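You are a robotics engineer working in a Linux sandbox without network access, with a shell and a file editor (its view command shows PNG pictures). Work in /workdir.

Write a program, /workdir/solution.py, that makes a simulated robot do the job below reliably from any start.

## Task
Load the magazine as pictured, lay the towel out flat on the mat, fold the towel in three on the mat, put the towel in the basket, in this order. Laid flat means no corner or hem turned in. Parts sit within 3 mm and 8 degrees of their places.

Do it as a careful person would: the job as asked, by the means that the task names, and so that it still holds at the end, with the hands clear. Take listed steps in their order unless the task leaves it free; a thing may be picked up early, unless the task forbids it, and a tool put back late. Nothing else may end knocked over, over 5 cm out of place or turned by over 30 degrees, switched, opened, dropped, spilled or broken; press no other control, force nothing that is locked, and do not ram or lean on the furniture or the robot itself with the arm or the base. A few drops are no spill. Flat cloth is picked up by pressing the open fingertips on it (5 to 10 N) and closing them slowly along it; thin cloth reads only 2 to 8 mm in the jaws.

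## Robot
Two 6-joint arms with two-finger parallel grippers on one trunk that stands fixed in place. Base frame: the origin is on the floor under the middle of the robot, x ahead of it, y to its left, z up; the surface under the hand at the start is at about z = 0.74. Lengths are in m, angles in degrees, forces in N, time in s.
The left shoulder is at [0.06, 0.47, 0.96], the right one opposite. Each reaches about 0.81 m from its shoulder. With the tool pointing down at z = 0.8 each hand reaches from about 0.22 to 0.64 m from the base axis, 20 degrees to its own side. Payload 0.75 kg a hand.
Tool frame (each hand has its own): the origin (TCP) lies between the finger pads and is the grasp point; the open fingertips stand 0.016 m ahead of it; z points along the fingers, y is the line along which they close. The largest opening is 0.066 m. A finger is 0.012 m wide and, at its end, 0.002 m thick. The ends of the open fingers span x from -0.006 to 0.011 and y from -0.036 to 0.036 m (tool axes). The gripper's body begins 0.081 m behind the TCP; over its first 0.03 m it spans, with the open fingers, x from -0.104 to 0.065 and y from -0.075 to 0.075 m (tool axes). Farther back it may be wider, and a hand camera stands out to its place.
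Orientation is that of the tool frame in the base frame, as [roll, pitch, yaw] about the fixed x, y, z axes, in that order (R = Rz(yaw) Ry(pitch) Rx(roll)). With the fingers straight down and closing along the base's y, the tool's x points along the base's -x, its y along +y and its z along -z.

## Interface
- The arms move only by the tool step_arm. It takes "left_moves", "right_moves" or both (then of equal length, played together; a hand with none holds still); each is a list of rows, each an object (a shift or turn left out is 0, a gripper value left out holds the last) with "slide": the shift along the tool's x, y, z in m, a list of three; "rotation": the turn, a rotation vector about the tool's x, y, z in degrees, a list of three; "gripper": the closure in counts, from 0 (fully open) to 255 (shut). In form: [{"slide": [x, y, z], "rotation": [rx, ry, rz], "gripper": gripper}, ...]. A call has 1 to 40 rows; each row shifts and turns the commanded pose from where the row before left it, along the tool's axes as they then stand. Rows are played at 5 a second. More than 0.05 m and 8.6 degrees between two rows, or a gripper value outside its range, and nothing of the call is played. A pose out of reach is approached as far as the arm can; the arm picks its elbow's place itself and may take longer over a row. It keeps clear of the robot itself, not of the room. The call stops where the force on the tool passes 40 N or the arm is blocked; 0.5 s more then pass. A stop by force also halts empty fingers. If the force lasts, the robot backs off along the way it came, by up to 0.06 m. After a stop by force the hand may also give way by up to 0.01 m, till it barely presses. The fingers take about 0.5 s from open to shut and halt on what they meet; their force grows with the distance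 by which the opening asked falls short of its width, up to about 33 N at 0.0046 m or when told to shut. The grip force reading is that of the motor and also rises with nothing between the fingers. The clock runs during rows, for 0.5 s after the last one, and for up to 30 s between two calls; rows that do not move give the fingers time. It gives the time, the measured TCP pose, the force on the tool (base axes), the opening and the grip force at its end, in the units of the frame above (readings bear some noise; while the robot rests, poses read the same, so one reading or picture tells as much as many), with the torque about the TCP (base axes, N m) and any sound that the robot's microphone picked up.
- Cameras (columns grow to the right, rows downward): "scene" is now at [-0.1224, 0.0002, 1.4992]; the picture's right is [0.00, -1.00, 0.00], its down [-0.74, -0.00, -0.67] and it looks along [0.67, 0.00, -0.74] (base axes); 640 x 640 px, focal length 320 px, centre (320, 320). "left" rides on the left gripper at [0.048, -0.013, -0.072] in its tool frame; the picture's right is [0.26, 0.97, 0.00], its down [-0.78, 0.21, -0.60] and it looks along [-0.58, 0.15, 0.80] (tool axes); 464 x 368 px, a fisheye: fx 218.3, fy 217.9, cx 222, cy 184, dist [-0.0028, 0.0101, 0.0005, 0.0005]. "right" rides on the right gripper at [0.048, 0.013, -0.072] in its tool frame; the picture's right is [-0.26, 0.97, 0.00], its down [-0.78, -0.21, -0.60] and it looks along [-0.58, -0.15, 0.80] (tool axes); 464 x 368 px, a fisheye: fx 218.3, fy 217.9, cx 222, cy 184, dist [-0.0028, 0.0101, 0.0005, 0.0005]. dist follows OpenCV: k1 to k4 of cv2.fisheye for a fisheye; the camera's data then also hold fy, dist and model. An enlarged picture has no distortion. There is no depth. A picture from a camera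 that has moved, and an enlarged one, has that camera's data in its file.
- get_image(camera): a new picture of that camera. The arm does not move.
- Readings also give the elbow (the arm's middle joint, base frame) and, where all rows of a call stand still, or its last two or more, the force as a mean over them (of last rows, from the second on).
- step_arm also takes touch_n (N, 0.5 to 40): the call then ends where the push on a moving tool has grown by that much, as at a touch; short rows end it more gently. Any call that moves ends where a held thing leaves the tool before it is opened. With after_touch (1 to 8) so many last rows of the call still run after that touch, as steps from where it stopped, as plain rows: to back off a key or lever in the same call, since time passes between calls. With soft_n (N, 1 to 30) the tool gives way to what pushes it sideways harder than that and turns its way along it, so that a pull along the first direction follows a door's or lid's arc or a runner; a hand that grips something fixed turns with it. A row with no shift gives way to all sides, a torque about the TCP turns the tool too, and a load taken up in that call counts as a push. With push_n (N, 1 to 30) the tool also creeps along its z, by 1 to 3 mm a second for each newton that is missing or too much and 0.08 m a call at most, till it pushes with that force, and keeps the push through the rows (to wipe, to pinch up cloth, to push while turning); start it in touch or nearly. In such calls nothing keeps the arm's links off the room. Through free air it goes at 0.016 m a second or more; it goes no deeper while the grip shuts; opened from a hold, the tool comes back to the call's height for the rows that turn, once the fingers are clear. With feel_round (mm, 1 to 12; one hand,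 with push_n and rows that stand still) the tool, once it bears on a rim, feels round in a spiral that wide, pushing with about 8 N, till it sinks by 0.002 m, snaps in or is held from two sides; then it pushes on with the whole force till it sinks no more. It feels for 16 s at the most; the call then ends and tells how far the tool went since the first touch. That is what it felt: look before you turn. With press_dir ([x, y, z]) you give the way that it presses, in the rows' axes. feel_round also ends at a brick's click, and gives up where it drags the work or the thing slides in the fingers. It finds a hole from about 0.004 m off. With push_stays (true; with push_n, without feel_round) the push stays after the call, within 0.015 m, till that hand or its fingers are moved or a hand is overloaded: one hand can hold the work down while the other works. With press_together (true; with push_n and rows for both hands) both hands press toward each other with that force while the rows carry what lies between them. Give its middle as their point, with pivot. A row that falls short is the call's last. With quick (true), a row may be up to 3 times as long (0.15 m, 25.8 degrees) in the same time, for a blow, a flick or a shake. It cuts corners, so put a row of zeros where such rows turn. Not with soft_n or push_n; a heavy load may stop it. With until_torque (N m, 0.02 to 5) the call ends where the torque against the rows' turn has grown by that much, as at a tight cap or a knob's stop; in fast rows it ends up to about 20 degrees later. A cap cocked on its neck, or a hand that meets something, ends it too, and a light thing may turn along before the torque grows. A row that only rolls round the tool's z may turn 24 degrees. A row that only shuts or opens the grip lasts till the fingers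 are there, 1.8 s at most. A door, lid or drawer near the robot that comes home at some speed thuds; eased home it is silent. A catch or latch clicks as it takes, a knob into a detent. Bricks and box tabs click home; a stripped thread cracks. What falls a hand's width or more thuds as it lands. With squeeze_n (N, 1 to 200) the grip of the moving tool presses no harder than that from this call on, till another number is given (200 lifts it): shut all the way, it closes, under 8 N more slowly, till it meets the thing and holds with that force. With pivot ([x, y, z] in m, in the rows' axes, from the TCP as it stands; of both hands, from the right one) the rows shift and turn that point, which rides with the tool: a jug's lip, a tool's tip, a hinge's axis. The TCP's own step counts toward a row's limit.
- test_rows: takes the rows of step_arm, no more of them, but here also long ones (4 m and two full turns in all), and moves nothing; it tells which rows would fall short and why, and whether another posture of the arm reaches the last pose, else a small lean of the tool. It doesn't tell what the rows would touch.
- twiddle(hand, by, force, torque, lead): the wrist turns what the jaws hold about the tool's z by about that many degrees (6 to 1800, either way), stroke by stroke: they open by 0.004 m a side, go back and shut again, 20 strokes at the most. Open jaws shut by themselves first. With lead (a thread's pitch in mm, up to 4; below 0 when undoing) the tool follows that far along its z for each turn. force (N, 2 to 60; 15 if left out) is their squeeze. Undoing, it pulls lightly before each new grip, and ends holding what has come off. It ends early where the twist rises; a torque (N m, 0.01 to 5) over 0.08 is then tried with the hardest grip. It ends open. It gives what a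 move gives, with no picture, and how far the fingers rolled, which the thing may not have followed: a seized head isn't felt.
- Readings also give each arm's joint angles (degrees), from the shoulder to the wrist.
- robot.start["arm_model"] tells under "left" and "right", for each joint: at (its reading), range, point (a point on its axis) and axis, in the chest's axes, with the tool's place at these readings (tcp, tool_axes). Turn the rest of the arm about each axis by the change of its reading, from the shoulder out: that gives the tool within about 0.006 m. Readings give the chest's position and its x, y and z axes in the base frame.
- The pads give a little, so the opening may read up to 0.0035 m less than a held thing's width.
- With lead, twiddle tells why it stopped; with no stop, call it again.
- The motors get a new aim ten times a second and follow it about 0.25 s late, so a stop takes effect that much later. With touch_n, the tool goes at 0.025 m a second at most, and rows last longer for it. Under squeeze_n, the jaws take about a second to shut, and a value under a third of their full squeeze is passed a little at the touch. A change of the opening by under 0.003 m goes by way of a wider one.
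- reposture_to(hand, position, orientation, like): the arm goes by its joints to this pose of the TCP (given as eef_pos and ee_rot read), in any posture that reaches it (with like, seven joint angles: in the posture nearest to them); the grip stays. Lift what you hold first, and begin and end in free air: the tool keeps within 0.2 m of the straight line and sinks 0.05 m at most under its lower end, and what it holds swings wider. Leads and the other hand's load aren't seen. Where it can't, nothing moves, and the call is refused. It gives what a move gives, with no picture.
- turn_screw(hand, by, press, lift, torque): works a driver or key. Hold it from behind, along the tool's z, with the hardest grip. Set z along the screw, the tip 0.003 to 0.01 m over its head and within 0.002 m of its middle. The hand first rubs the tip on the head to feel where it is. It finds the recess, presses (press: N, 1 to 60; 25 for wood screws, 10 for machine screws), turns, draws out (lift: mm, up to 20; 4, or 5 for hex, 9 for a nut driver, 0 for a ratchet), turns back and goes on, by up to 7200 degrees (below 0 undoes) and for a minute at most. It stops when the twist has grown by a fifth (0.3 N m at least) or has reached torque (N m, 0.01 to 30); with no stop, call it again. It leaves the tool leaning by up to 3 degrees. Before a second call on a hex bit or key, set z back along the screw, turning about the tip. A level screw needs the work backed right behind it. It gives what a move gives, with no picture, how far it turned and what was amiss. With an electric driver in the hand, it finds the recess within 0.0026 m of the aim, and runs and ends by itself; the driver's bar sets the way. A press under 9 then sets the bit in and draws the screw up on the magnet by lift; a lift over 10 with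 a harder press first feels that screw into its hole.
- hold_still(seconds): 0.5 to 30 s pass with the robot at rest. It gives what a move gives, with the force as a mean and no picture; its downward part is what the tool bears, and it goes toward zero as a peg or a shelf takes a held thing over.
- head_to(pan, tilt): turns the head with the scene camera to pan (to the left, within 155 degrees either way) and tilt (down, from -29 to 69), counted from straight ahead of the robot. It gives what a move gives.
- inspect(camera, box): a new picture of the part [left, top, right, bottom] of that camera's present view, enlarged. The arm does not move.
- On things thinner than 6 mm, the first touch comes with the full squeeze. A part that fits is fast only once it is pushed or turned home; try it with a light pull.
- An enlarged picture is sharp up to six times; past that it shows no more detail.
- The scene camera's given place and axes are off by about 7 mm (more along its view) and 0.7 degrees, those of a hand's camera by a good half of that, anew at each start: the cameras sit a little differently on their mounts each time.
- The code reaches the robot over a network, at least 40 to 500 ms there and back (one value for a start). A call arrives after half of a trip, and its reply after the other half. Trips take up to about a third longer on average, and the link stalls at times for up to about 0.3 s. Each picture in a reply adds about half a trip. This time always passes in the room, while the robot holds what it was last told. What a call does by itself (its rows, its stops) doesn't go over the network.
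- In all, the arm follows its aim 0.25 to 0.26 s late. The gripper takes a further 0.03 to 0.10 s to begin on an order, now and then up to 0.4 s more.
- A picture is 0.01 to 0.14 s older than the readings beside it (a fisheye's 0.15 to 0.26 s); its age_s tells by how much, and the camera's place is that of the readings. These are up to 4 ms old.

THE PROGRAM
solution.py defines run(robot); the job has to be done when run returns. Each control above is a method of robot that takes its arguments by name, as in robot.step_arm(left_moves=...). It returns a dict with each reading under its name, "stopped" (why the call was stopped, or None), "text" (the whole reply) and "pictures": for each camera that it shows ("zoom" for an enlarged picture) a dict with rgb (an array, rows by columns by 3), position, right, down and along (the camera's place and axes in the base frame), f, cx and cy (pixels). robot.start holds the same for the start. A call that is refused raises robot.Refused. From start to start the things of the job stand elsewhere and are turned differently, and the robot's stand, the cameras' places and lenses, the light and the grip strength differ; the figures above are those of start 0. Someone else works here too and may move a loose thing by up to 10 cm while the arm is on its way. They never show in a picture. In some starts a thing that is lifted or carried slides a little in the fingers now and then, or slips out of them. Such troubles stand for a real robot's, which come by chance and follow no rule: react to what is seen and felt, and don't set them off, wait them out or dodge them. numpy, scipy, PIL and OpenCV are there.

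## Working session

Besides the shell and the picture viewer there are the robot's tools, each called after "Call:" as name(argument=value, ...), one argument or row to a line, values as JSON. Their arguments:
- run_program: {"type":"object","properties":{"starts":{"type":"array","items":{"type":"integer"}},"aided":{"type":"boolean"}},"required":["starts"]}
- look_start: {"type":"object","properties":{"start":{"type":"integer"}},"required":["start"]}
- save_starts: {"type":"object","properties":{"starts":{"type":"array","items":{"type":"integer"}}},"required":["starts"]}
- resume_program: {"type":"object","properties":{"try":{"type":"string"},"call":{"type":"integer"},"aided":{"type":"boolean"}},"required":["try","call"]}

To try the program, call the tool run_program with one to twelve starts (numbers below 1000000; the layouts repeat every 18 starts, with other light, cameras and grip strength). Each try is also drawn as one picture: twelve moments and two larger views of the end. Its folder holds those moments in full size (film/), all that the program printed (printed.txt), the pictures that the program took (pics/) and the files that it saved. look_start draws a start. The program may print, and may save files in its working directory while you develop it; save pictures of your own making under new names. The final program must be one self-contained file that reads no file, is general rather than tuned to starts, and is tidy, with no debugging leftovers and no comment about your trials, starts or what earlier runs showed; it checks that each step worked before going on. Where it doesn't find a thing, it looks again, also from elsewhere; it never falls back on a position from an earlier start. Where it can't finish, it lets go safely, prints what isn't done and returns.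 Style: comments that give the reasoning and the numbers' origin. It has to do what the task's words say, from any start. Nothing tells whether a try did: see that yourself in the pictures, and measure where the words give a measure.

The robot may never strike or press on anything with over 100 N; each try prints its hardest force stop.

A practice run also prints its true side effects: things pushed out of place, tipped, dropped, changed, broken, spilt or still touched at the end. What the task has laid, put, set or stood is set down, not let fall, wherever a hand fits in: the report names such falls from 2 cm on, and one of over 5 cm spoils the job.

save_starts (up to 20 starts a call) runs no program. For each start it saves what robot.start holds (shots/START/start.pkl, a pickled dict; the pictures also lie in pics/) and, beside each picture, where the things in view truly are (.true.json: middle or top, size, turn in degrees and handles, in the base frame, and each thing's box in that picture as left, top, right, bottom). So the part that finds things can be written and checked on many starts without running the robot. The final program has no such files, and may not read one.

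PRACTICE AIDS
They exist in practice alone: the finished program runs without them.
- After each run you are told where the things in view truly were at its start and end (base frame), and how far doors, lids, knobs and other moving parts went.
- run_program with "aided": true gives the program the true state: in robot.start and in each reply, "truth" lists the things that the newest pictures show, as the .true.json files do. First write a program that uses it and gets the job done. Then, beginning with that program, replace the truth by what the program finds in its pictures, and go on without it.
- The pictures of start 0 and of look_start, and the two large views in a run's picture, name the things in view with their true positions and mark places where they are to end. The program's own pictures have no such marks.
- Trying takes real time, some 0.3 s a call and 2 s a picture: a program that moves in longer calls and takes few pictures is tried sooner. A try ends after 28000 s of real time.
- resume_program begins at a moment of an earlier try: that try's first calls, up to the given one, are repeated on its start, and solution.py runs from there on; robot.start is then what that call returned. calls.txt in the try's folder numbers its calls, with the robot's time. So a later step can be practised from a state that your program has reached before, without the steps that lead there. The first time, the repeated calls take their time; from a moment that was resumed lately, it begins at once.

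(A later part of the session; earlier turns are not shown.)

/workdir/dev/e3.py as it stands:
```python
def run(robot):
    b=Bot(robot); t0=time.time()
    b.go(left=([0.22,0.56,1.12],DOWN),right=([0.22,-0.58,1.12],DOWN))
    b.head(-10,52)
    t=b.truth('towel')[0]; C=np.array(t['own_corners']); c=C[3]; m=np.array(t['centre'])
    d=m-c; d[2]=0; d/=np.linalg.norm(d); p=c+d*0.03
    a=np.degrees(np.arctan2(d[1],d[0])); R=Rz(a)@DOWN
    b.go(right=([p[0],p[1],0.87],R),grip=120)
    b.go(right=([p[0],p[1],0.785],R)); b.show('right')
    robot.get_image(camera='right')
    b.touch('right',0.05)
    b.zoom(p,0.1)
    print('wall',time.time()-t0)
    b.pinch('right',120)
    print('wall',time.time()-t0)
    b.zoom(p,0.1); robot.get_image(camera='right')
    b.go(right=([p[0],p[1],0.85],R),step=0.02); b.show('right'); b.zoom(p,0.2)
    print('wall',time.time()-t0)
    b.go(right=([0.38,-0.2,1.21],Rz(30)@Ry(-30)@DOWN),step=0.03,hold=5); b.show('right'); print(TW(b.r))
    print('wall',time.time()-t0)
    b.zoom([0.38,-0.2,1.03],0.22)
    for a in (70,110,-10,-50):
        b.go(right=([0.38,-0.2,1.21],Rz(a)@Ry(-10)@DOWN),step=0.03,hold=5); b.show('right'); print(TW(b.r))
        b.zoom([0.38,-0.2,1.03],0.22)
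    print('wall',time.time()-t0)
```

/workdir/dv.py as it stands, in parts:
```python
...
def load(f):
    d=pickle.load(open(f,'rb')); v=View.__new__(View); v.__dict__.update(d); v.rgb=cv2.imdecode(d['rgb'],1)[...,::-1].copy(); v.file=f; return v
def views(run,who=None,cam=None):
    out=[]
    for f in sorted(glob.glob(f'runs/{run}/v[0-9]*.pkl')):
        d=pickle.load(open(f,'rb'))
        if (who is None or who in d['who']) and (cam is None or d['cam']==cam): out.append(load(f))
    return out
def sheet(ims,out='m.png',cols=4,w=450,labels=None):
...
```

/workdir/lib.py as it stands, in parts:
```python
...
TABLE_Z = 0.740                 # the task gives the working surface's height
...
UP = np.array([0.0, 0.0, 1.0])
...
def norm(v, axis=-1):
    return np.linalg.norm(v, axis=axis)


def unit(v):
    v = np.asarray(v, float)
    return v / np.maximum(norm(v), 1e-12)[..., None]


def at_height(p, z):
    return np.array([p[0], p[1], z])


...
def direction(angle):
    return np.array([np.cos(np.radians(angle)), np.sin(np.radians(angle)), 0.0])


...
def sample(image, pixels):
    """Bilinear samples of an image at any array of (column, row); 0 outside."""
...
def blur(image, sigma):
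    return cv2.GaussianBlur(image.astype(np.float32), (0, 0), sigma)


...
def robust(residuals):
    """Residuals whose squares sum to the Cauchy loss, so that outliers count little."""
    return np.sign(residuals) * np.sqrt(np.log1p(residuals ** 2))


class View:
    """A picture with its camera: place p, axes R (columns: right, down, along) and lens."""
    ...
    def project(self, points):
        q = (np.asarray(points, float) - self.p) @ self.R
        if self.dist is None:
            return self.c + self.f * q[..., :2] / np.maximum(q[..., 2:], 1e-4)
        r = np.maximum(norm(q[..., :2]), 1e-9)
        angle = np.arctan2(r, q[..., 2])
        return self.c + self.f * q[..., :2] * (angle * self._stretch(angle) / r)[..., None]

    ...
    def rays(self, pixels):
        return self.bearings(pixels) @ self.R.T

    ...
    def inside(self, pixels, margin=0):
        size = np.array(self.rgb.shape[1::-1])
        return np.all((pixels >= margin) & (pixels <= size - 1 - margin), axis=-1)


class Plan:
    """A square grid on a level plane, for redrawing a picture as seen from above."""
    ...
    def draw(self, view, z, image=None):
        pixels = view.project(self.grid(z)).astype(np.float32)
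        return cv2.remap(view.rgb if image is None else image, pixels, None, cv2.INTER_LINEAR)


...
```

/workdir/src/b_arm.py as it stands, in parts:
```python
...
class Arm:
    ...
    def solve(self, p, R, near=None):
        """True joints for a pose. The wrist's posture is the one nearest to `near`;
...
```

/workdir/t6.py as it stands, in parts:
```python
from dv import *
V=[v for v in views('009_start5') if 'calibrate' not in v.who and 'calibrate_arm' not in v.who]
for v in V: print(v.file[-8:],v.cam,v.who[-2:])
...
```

View /workdir/m.png

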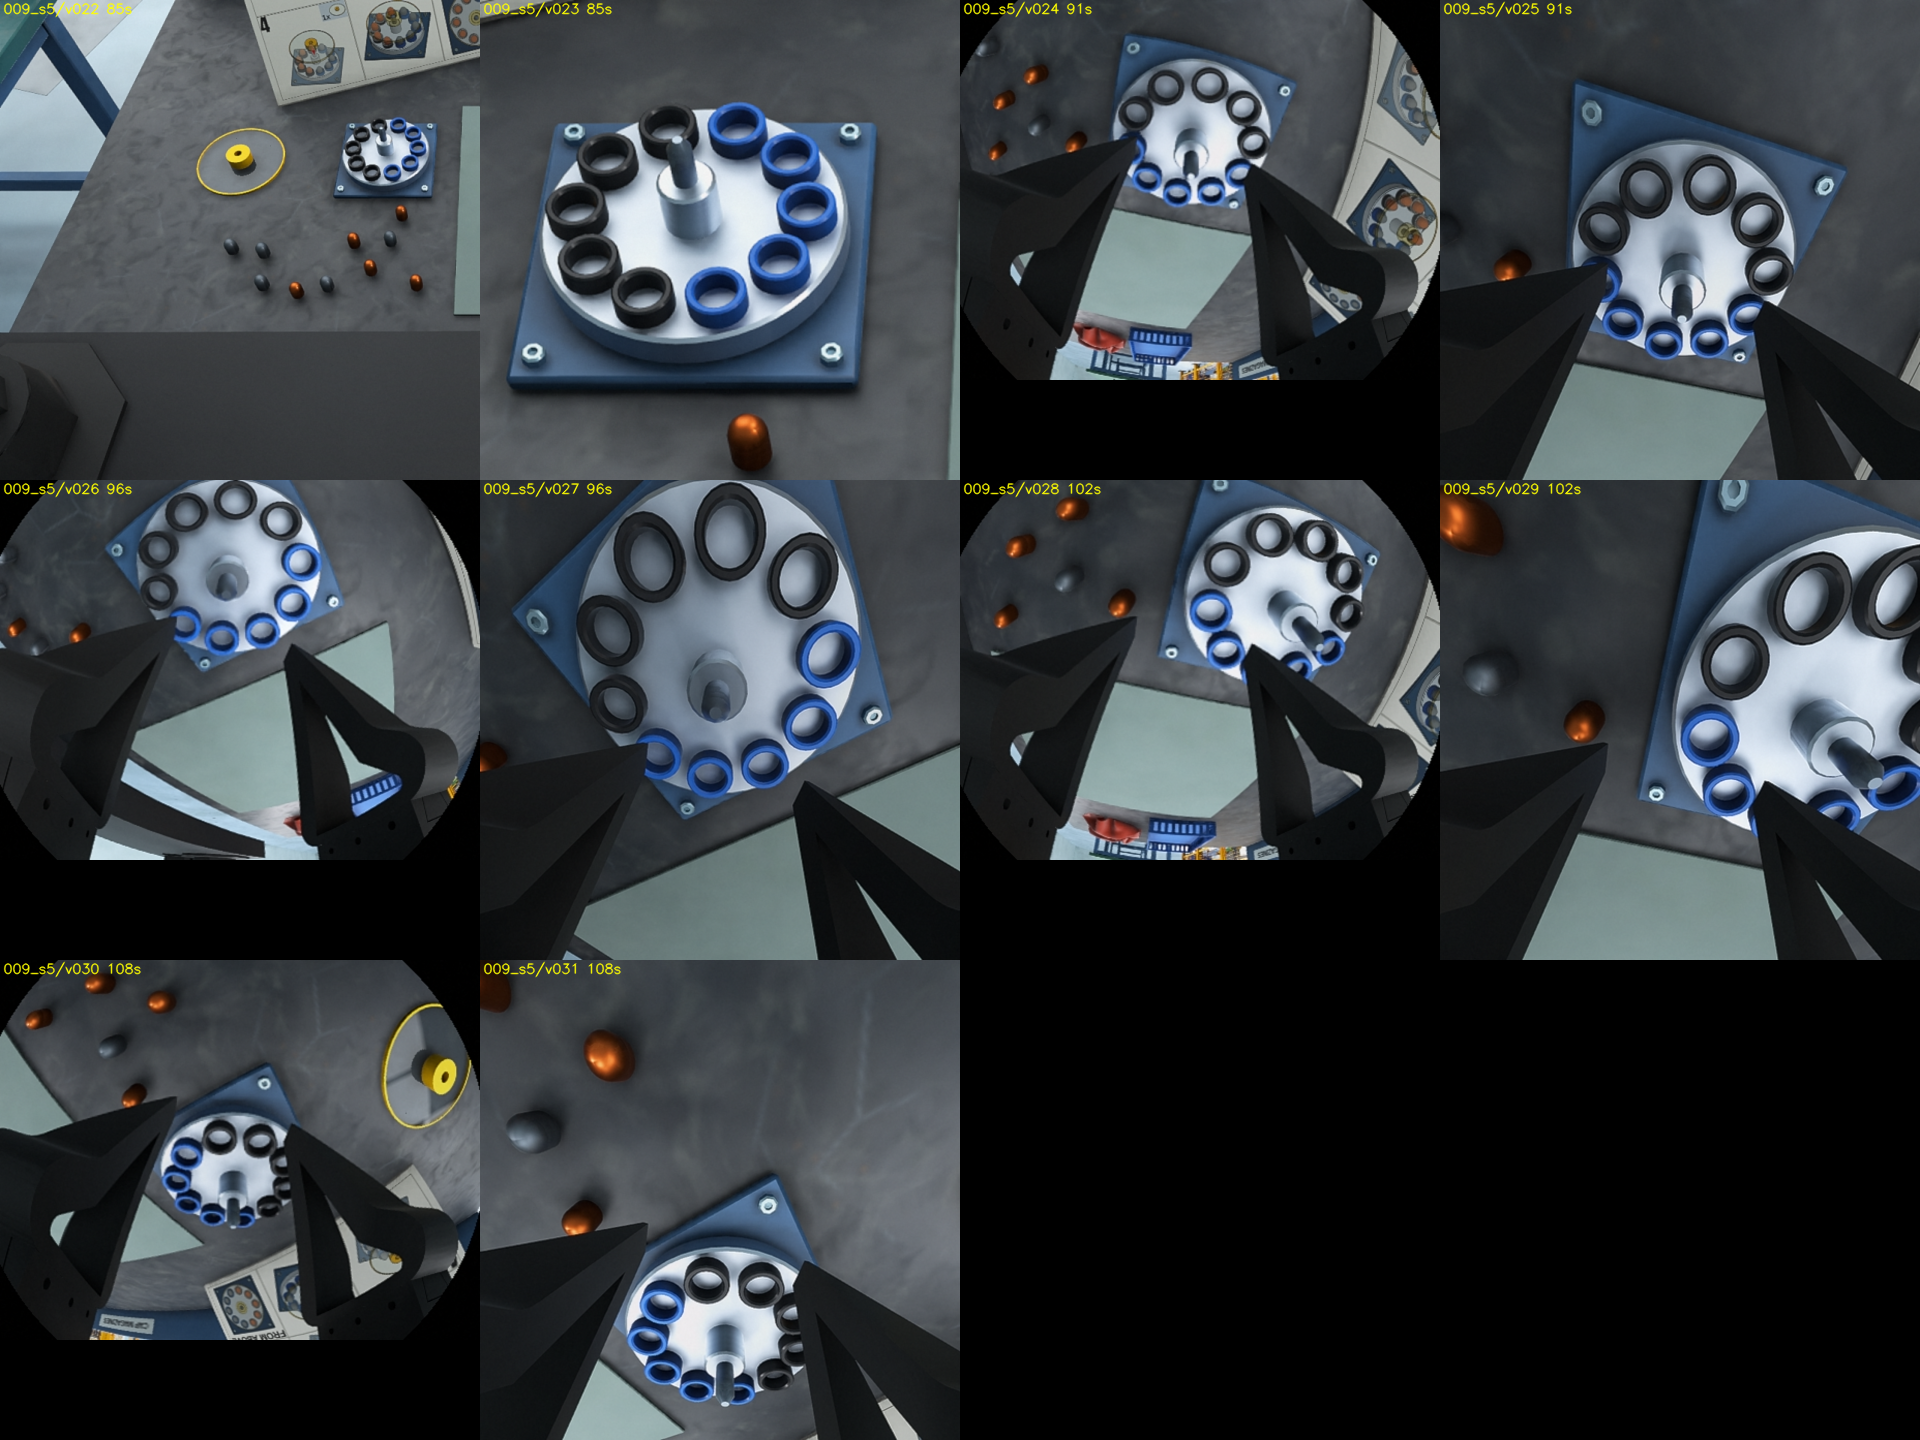

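```bash
cd /workdir && cat > t7.py <<'E'
from dv import *
import sys
def edge_offsets(view,img,P,N,reach):
    # P points, N outward (towards light) 3D dirs; returns px, normals, offsets,strength
    px=view.project(P); T=np.cross(N,UP); t=unit(view.project(P+1e-4*T)-px); n=np.c_[-t[:,1],t[:,0]]
    n*=np.sign(np.sum(n*(view.project(P+1e-4*N)-px),1))[:,None]
    al=np.arange(-reach-1,reach+1.01,0.5)
    prof=sample(img,px[:,None]+al[:,None]*n[:,None]); sl=prof[:,2:]-prof[:,:-2]
    w=np.maximum(sl-0.6*sl.max(1,keepdims=True),0)**2
    off=w@al[1:-1]/(w.sum(1)+1e-9)
    return px+off[:,None]*n,n,sl.max(1)*view.inside(px,reach+2)
def model(x,eye):
    cx,cy,yaw,Rr,ro,ri,z0,z1,rit,zf=x
    P=[];N=[];K=[]
    a=np.radians(np.arange(0,360,10)); U=np.c_[np.cos(a),np.sin(a),0*a]
    for k in range(10):
        c=np.array([cx,cy,0])+Rr*direction(18+36*k+yaw); tow=unit(at_height(eye-c,0)); d=U@tow
        for kind,(r,z,sg,sel) in enumerate(((ro,z1,1,-1),(ro,z0,1,1),(rit,z1,-1,1),(ri,zf,-1,-1))):
            P.append(c+r*U+[0,0,z]); N.append(sg*U); K.append(np.where(d*sel>0.6,kind,-1))
    return np.vstack(P),np.vstack(N),np.concatenate(K)
for run in sys.argv[1:]:
    V=[v for v in views(run) if 'calibrate' not in v.who and 'calibrate_arm' not in v.who and v.who[-1]=='enlarge' and v.cam!='right'][1:]
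    V=[v for i,v in enumerate(V) if i==0 or v.cam=='left']
    st=pickle.load(open(f'runs/{run}/state.pkl','rb')); m=st['mat'][0]
    x=np.array([m[0]+0.065,m[1]+0.27,0,0.045,0.012,0.009,0.756,0.766,0.009,0.756]); x=np.r_[x,np.zeros(2*len(V))]
    imgs=[blur(v.rgb[...,0],0.8) for v in V]
    def pv(x,i): y=x[:10].copy(); y[:2]+=x[10+2*i:12+2*i]; return y
    for reach in (12,8,6,4,3,3,3):
        obs=[]
        for i,v in enumerate(V):
            P,N,K=model(pv(x,i),v.p); e,n,s=edge_offsets(v,imgs[i],P,N,reach); g=(K>=0)&(s>12); obs.append((g,e[g],n[g],K[g]))
        def res(x): return np.concatenate([robust(np.sum((v.project(model(pv(x,i),v.p)[0][g])-e)*n,1)/(reach/4)) for i,(v,(g,e,n,k)) in enumerate(zip(V,obs))]+[x[10:]/0.0003,[(x[8]-x[5])/(1e-5 if reach>4 else 1),(x[9]-x[6])/(1e-5 if reach>4 else 1)]])
        x=least_squares(res,x,x_scale=np.r_[1e-3,1e-3,1,[1e-3]*(len(x)-3)]).x
    print(run,(x[:2]-m[:2]).round(4),x[2:10].round(4),(x[10:]*1e3).round(1),np.median(np.abs(res(x))))
    ims=[]
    for i,v in enumerate(V):
        im=cv2.resize(v.rgb,None,fx=2,fy=2,interpolation=cv2.INTER_CUBIC); P,N,K=model(pv(x,i),v.p)
        for p,k in zip(v.project(P),K):
            if k>=0: cv2.circle(im,tuple(np.round(p*2+0.5).astype(int)),1,[(255,0,0),(0,255,0),(255,255,0),(255,0,255)][k],-1)
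        ims.append(im)
    sheet(ims[:4],cols=2,w=900)
    pickle.dump(x,open(f'runs/{run}/mag.pkl','wb'))
E
python3 t7.py 009_start0 009_start4 009_start8 009_start12 009_start5
```

```text
009_start0 [0.0575 0.2734] [-0.1019  0.0472  0.0108  0.0054  0.7614  0.7707  0.0065  0.7661] [-0.2  0.6 -0.3 -0.1 -0.1 -1.   0.4 -0.4  0.3  0.8] 1.2116778875585807
009_start4 [0.0645 0.2722] [-0.1098  0.0484  0.0168  0.0025  0.7601  0.7602  0.0004  0.7655] [ 0.5  0.1  0.3 -0.4 -0.2  0.  -0.6 -0.2 -0.   0.4] 1.246578774502988
009_start8 [0.0582 0.2733] [0.0043 0.0468 0.0111 0.0077 0.7625 0.7715 0.0065 0.7599] [ 0.2 -0.7 -0.1 -0.   0.1  0.2 -0.7  0.5  0.5  0. ] 1.4105230277398144
009_start12 [0.068  0.2699] [3.9631 0.047  0.0135 0.0048 0.7537 0.7587 0.0061 0.7572] [ 0.5  0.2  0.1 -0.9 -0.5  0.8] 1.3989316859979573
009_start5 [0.0588 0.2728] [0.0356 0.0469 0.0098 0.0051 0.7641 0.7711 0.0059 0.7685] [ 0.3 -0.7 -0.2  0.1 -0.4  0.1  0.   0.2  0.4  0.3] 1.2517533135476882
```

View /workdir/m.png

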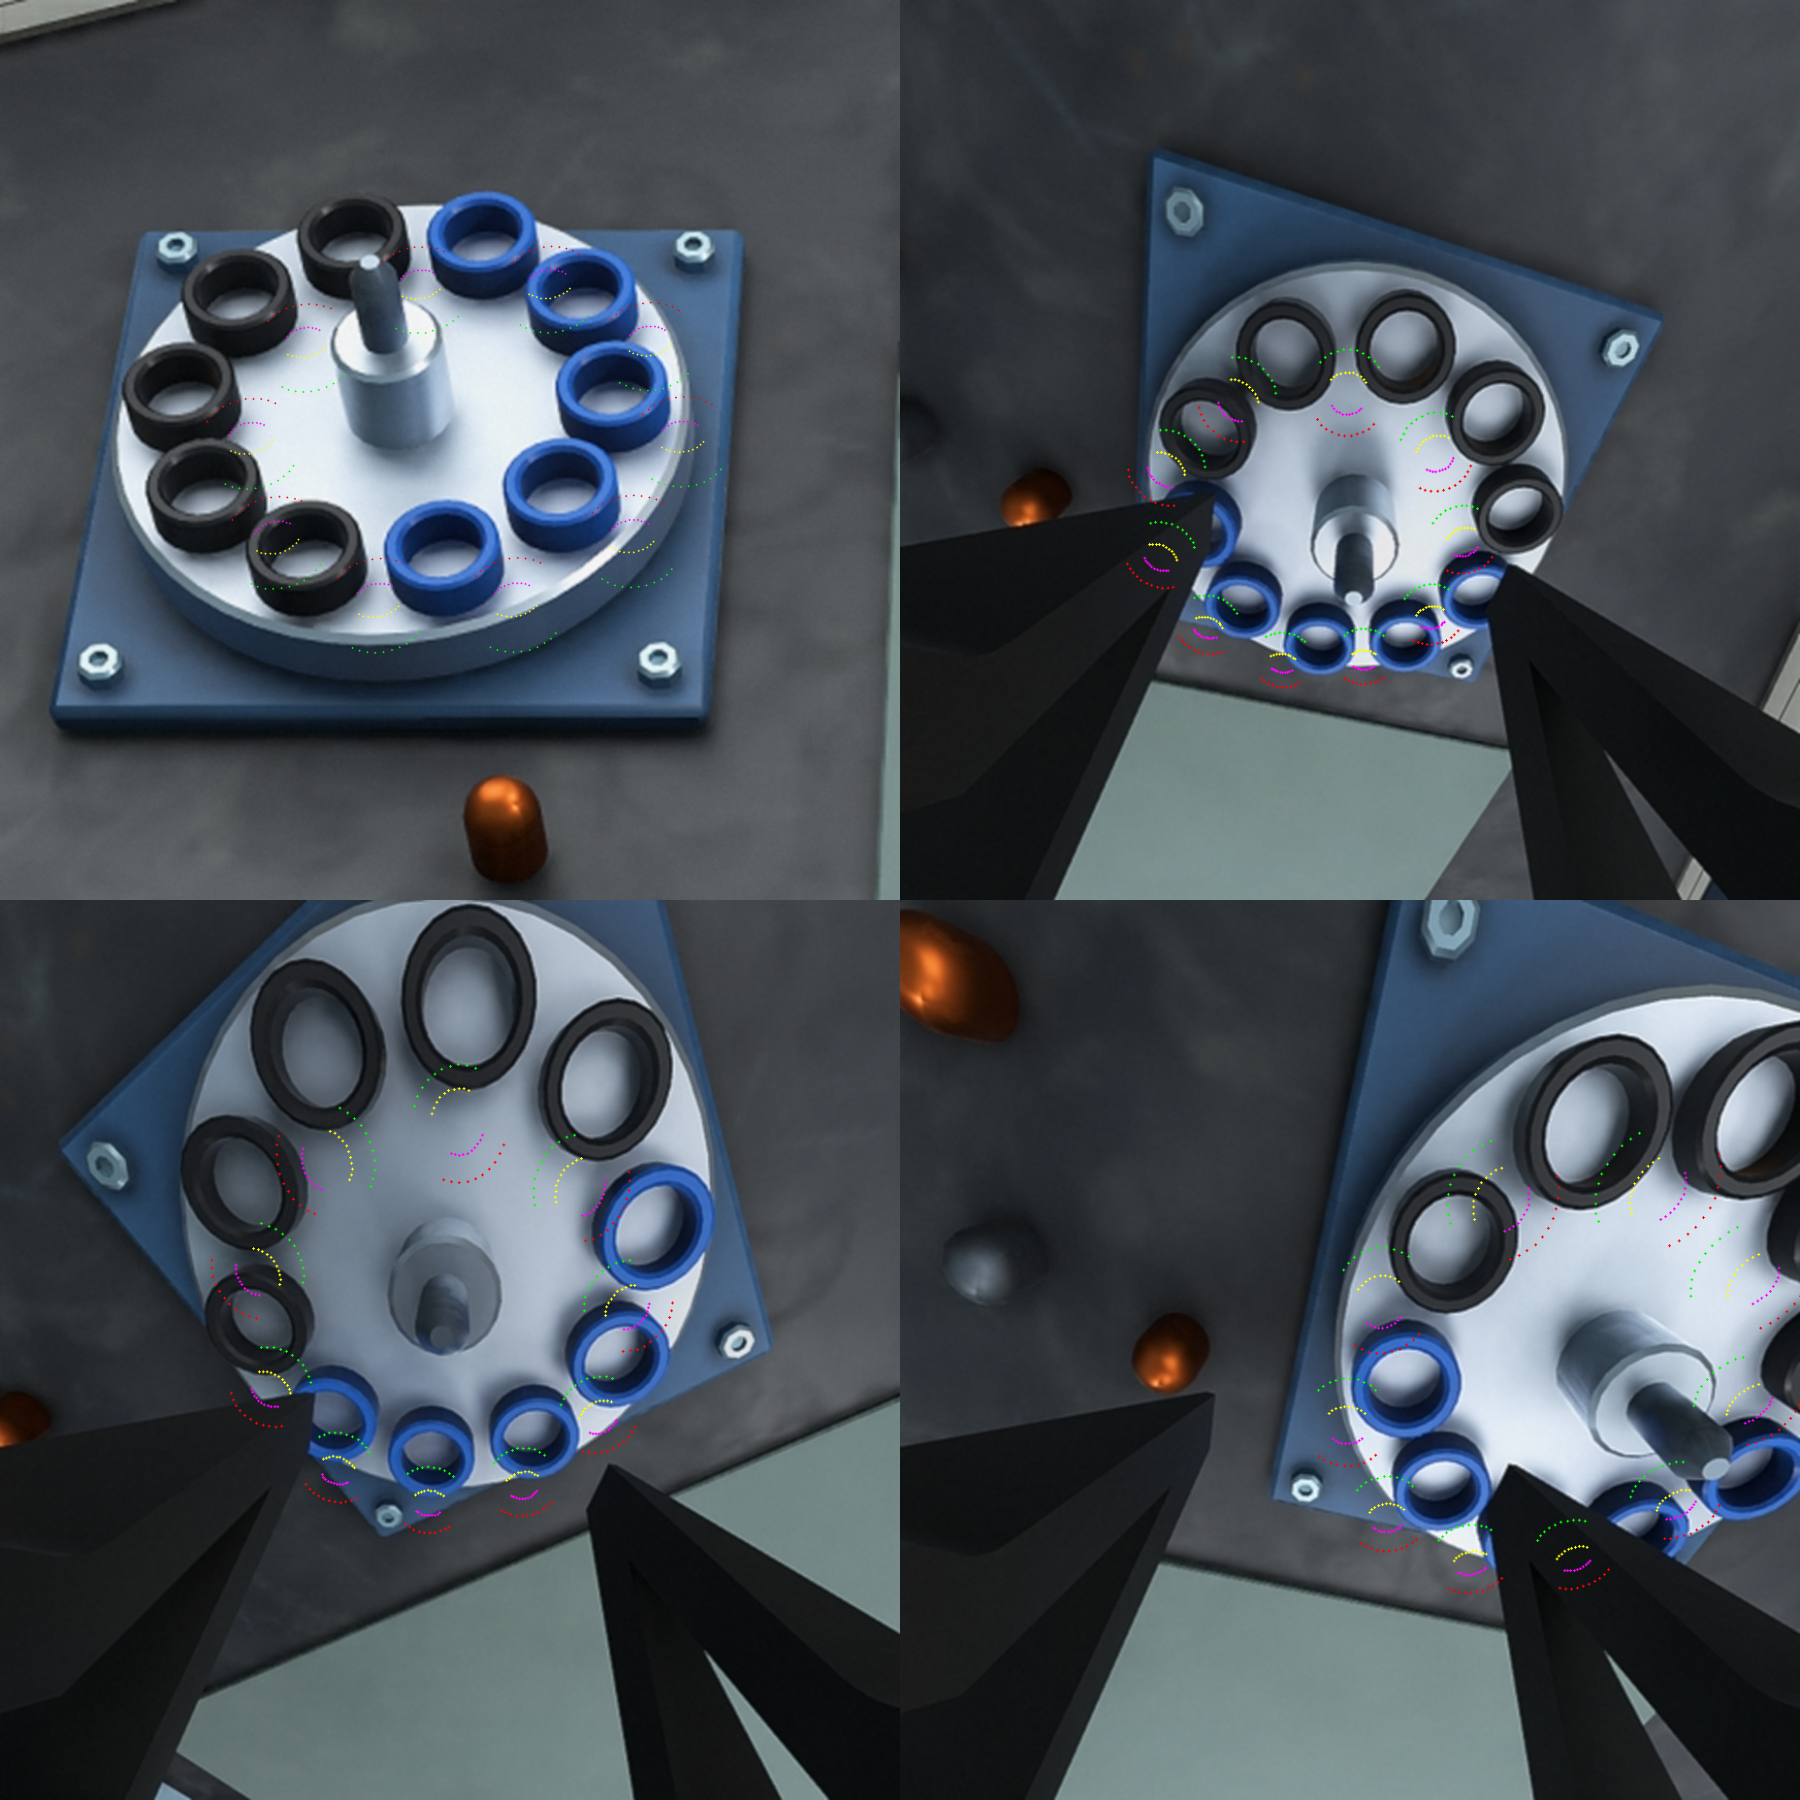

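```bash
cd /workdir && cat > t8.py <<'E'
from dv import *
V={int(v.file[-7:-4]):v for v in views('009_start5')}
def tri(obs):
    A=np.zeros((3,3));b=np.zeros(3);L=[]
    for n,(x,y) in obs.items():
        v=V[n]; s=v.rgb.shape[1]/900; d=v.rays(np.array([(x%900+.5)*s-.5,(y%900+.5)*s-.5])); M=np.eye(3)-np.outer(d,d); A+=M;b+=M@v.p;L.append((M,v.p))
    p=np.linalg.solve(A,b); return p.round(4),[round(1e3*norm(M@(p-q)),2) for M,q in L]
print('pin top',tri({23:(370,262),25:(1353,598),29:(1715,1468),27:(441,1336)}))
print('post top',tri({23:(386,340),25:(1354,548),29:(1655,1398),27:(445,1298)}))
print('nut',tri({23:(176,245),25:(1621,348),27:(103,1165)}),tri({23:(99,662),25:(1185,212),29:(1450,925)}))
print('plate corner',tri({23:(143,232),25:(1660,318)}),tri({23:(52,705),25:(1155,157)}))
print('cup',tri({23:(443,538),29:(1407,1385),27:(330,1425)}),tri({23:(305,540),25:(1208,435),29:(1455,1245),27:(253,1322)}))
E
python3 t8.py
```

```text
pin top (array([0.4789, 0.1625, 0.814 ]), [np.float64(0.92), np.float64(0.16), np.float64(0.78), np.float64(0.33)])
post top (array([0.4791, 0.1627, 0.7893]), [np.float64(0.7), np.float64(0.3), np.float64(1.08), np.float64(0.2)])
nut (array([0.4756, 0.2092, 0.8438]), [np.float64(17.35), np.float64(26.8), np.float64(12.96)]) (array([0.4206, 0.2216, 0.7529]), [np.float64(0.71), np.float64(0.44), np.float64(0.88)])
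plate corner (array([0.545 , 0.2303, 0.753 ]), [np.float64(0.02), np.float64(0.02)]) (array([0.4123, 0.2309, 0.7495]), [np.float64(0.75), np.float64(0.75)])
cup (array([0.4346, 0.1482, 0.7763]), [np.float64(1.14), np.float64(1.31), np.float64(0.21)]) (array([0.4353, 0.1774, 0.7753]), [np.float64(0.95), np.float64(0.58), np.float64(1.12), np.float64(0.81)])
```

```bash
cd /workdir && sed -i 's/x=np.array(\[m\[0\]+0.065,m\[1\]+0.27,0,0.045,0.012,0.009,0.756,0.766,0.009,0.756\])/x=np.array([m[0]+0.069,m[1]+0.288,0,0.046,0.012,0.009,0.766,0.776,0.009,0.766])/' t7.py && python3 t7.py 009_start0 009_start4 009_start8 009_start12 009_start5
```

```text
009_start0 [0.0687 0.288 ] [0.0393 0.047  0.0123 0.0083 0.7644 0.7717 0.0084 0.7643] [ 1.2  0.4 -0.2 -0.1 -0.4 -0.8 -0.  -0.3 -0.6  0.8] 0.5828659297435315
009_start4 [0.0692 0.2874] [-0.2768  0.0468  0.0122  0.0092  0.7646  0.7724  0.0084  0.7611] [ 1.1  0.8  0.4 -0.4 -0.6 -0.2 -0.7 -0.7 -0.2  0.5] 0.5858881961302049
009_start8 [0.0688 0.288 ] [0.0013 0.0471 0.0121 0.0092 0.7645 0.7736 0.0086 0.7607] [ 1.   0.2 -0.3 -0.2 -0.2  0.3 -0.5  0.  -0.  -0.3] 0.5193637258662722
009_start12 [0.0709 0.2875] [-0.3192  0.047   0.0124  0.0095  0.765   0.7722  0.0084  0.761 ] [-0.2  0.4 -0.  -0.5  0.2  0.1] 0.8278609054079991
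009_start5 [0.0693 0.2874] [-0.1785  0.0471  0.0121  0.0096  0.7645  0.7735  0.0086  0.7604] [ 1.4  0.5 -0.1 -0.3 -0.7 -0.  -0.6 -0.2 -0.   0. ] 0.416304737354302
```

View /workdir/m.png

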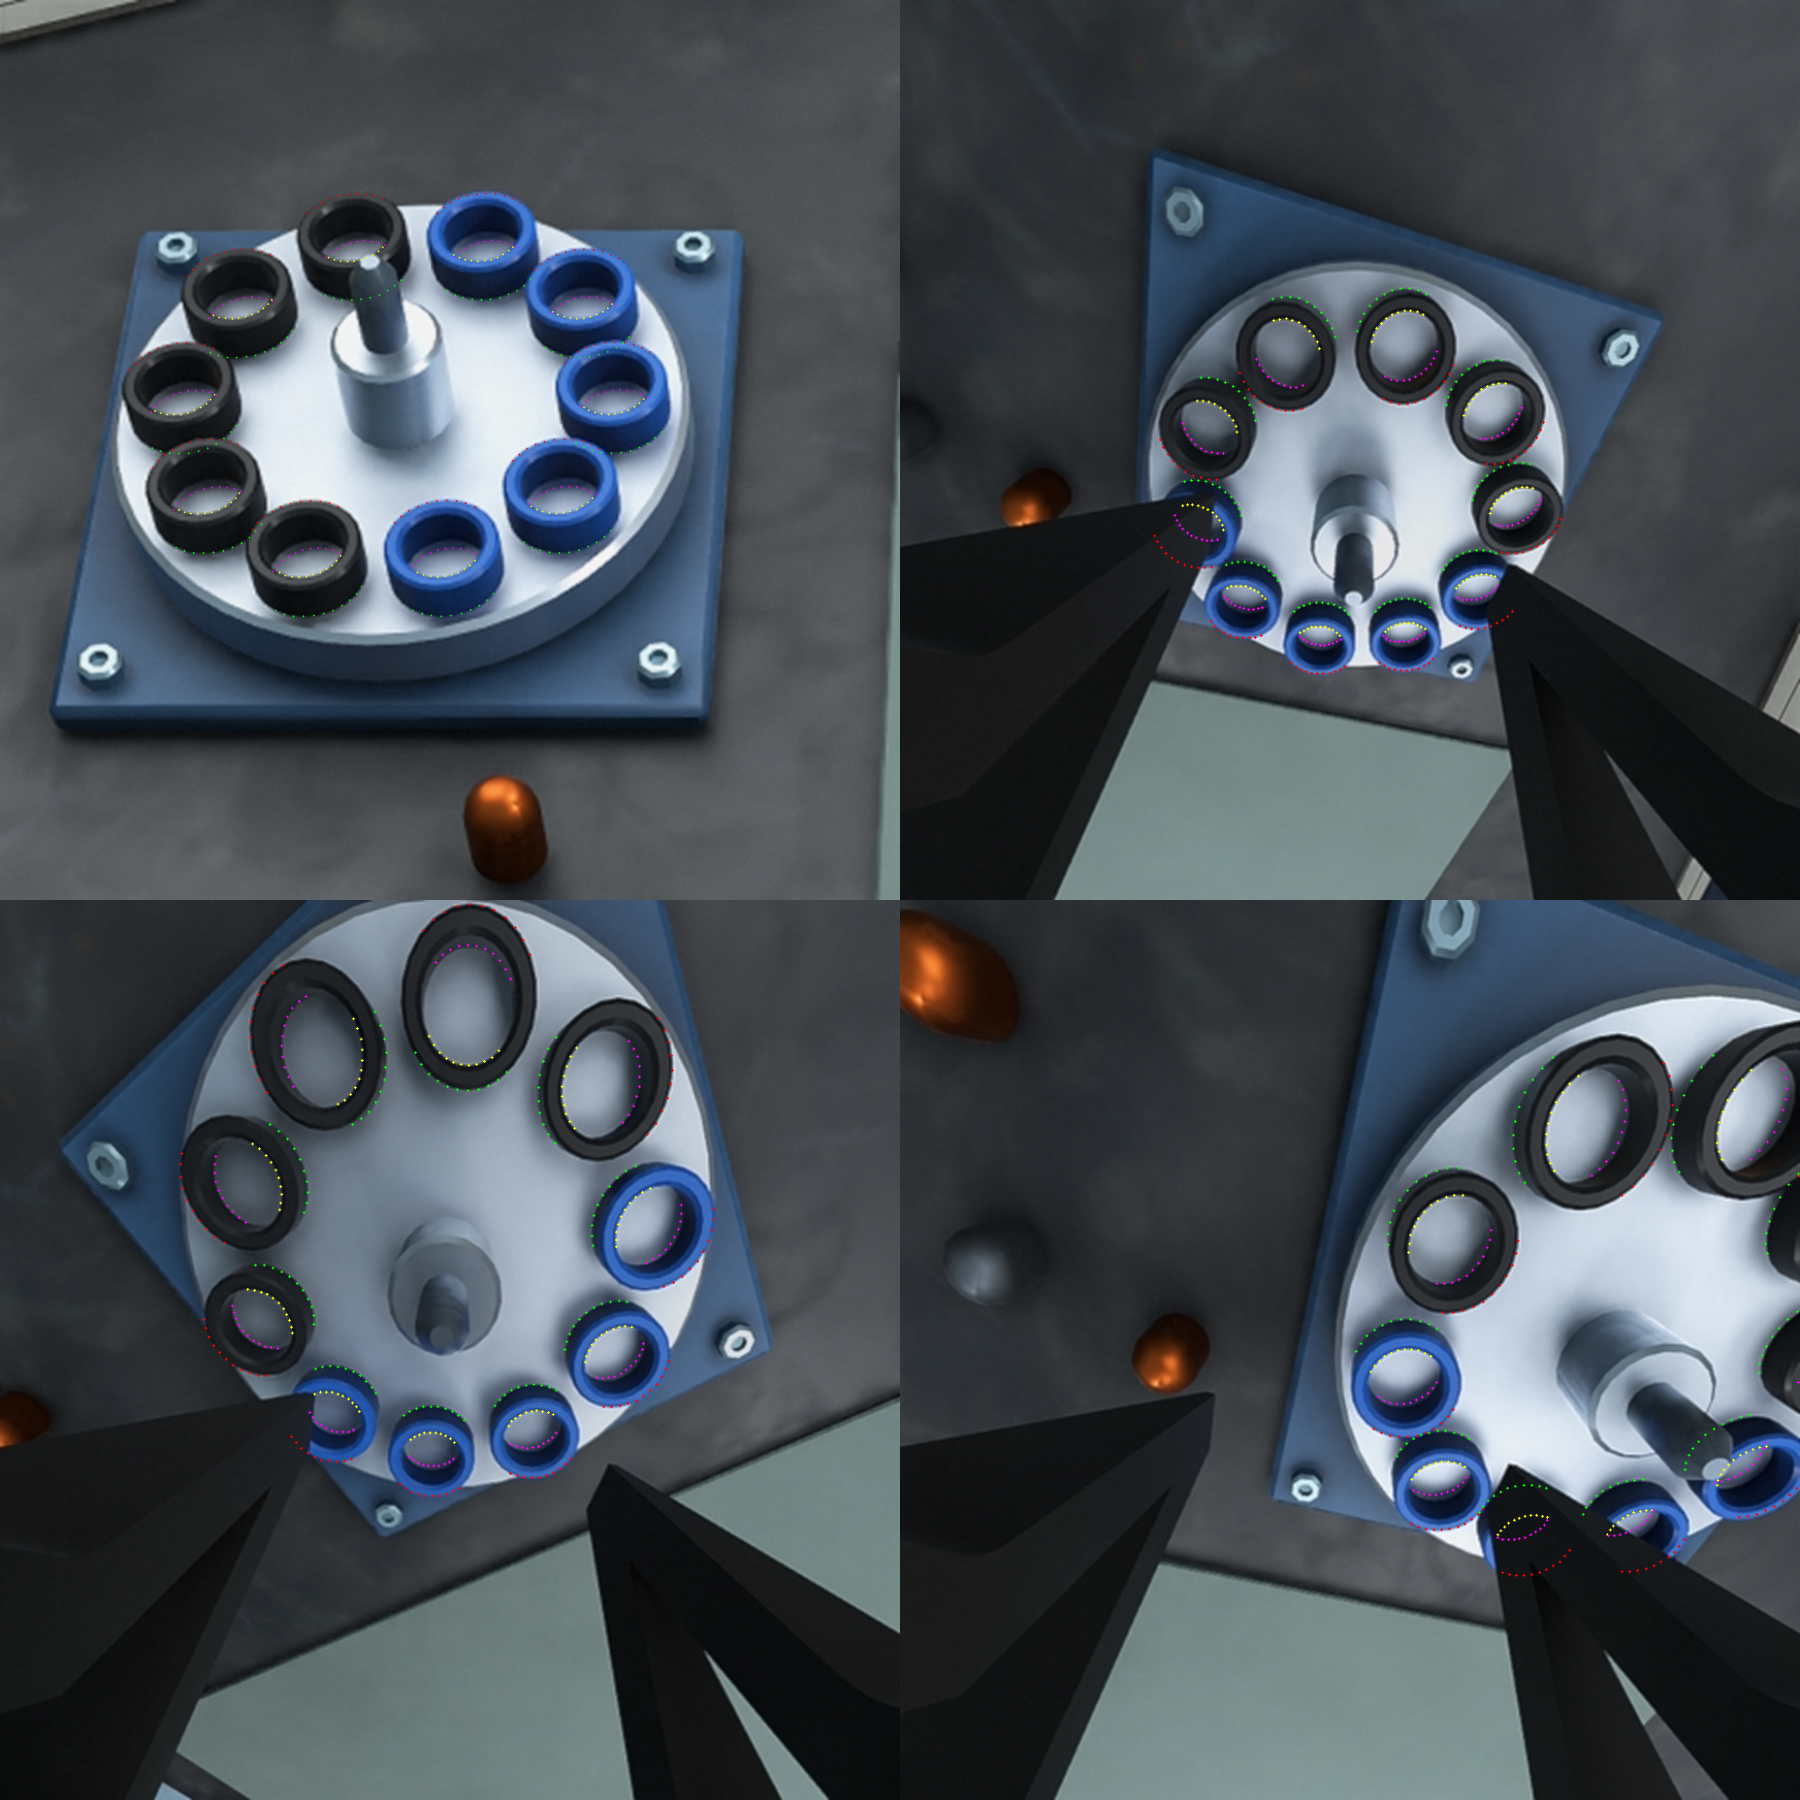

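```bash
cd /workdir && cat > t6.py <<'E'
from dv import *
ims=[];lab=[]
for s in range(18):
    st=pickle.load(open(f'shots/{s}/start.pkl','rb')); v=View(st['pictures']['scene'])
    pl=Plan([0.62,0.1],0.45,0.002); ims.append(pl.draw(v,TABLE_Z).transpose(1,0,2)[::-1,::-1]); lab.append(str(s))
sheet(ims,cols=6,w=320,labels=lab)
E
python3 t6.py
```

```text
(no output)
```

View /workdir/m.png

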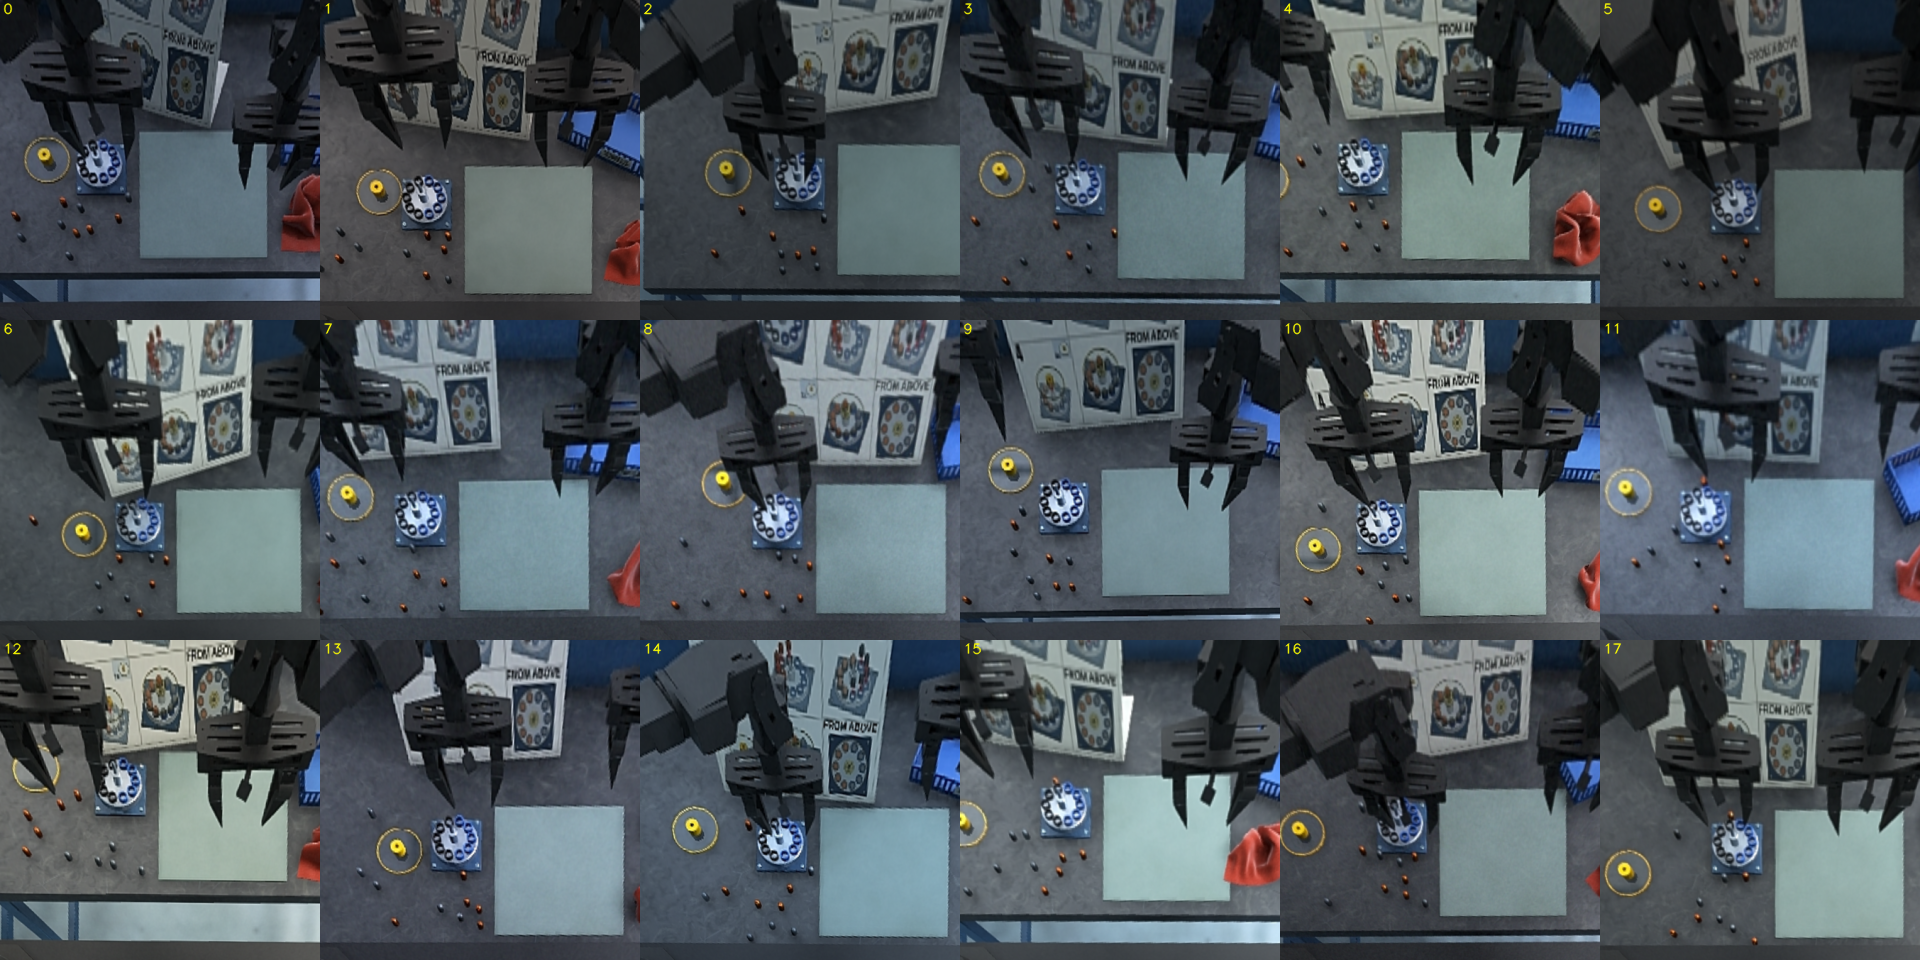

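```bash
cd /workdir && cat > t6.py <<'E'
from dv import *
ims=[]
for s in (0,5,12,4,8):
    V=views(f'009_start{s}'); st=pickle.load(open(f'shots/{s}/start.pkl','rb')); m=pickle.load(open(f'runs/009_start{s}/state.pkl','rb'))['mat'][0]
    import json
    T={t['name']:t for t in json.load(open(glob.glob(f'shots/{s}/pics/*scene*.true.json')[0]))}
    C=np.array(T['towel']['own_corners'])+m-T['mat']['top']
    for v in (V[-7],V[-5],V[-1]):
        for k,p in enumerate(v.project(C)): cv2.circle(v.rgb,tuple(np.round(p).astype(int)),4,(0,255,0),1); cv2.putText(v.rgb,str(k),tuple(np.round(p+5).astype(int)),0,0.5,(0,255,0))
        ims.append(v)
sheet([ims[i] for i in (0,3,6,9,12,1,4,7,10,13)],cols=5,w=390)
E
python3 t6.py
```

```text
Traceback (most recent call last):
  File "/workdir/t6.py", line 6, in <module>
    T={t['name']:t for t in json.load(open(glob.glob(f'shots/{s}/pics/*scene*.true.json')[0]))}
       ~^^^^^^^^
TypeError: string indices must be integers, not 'str'
```

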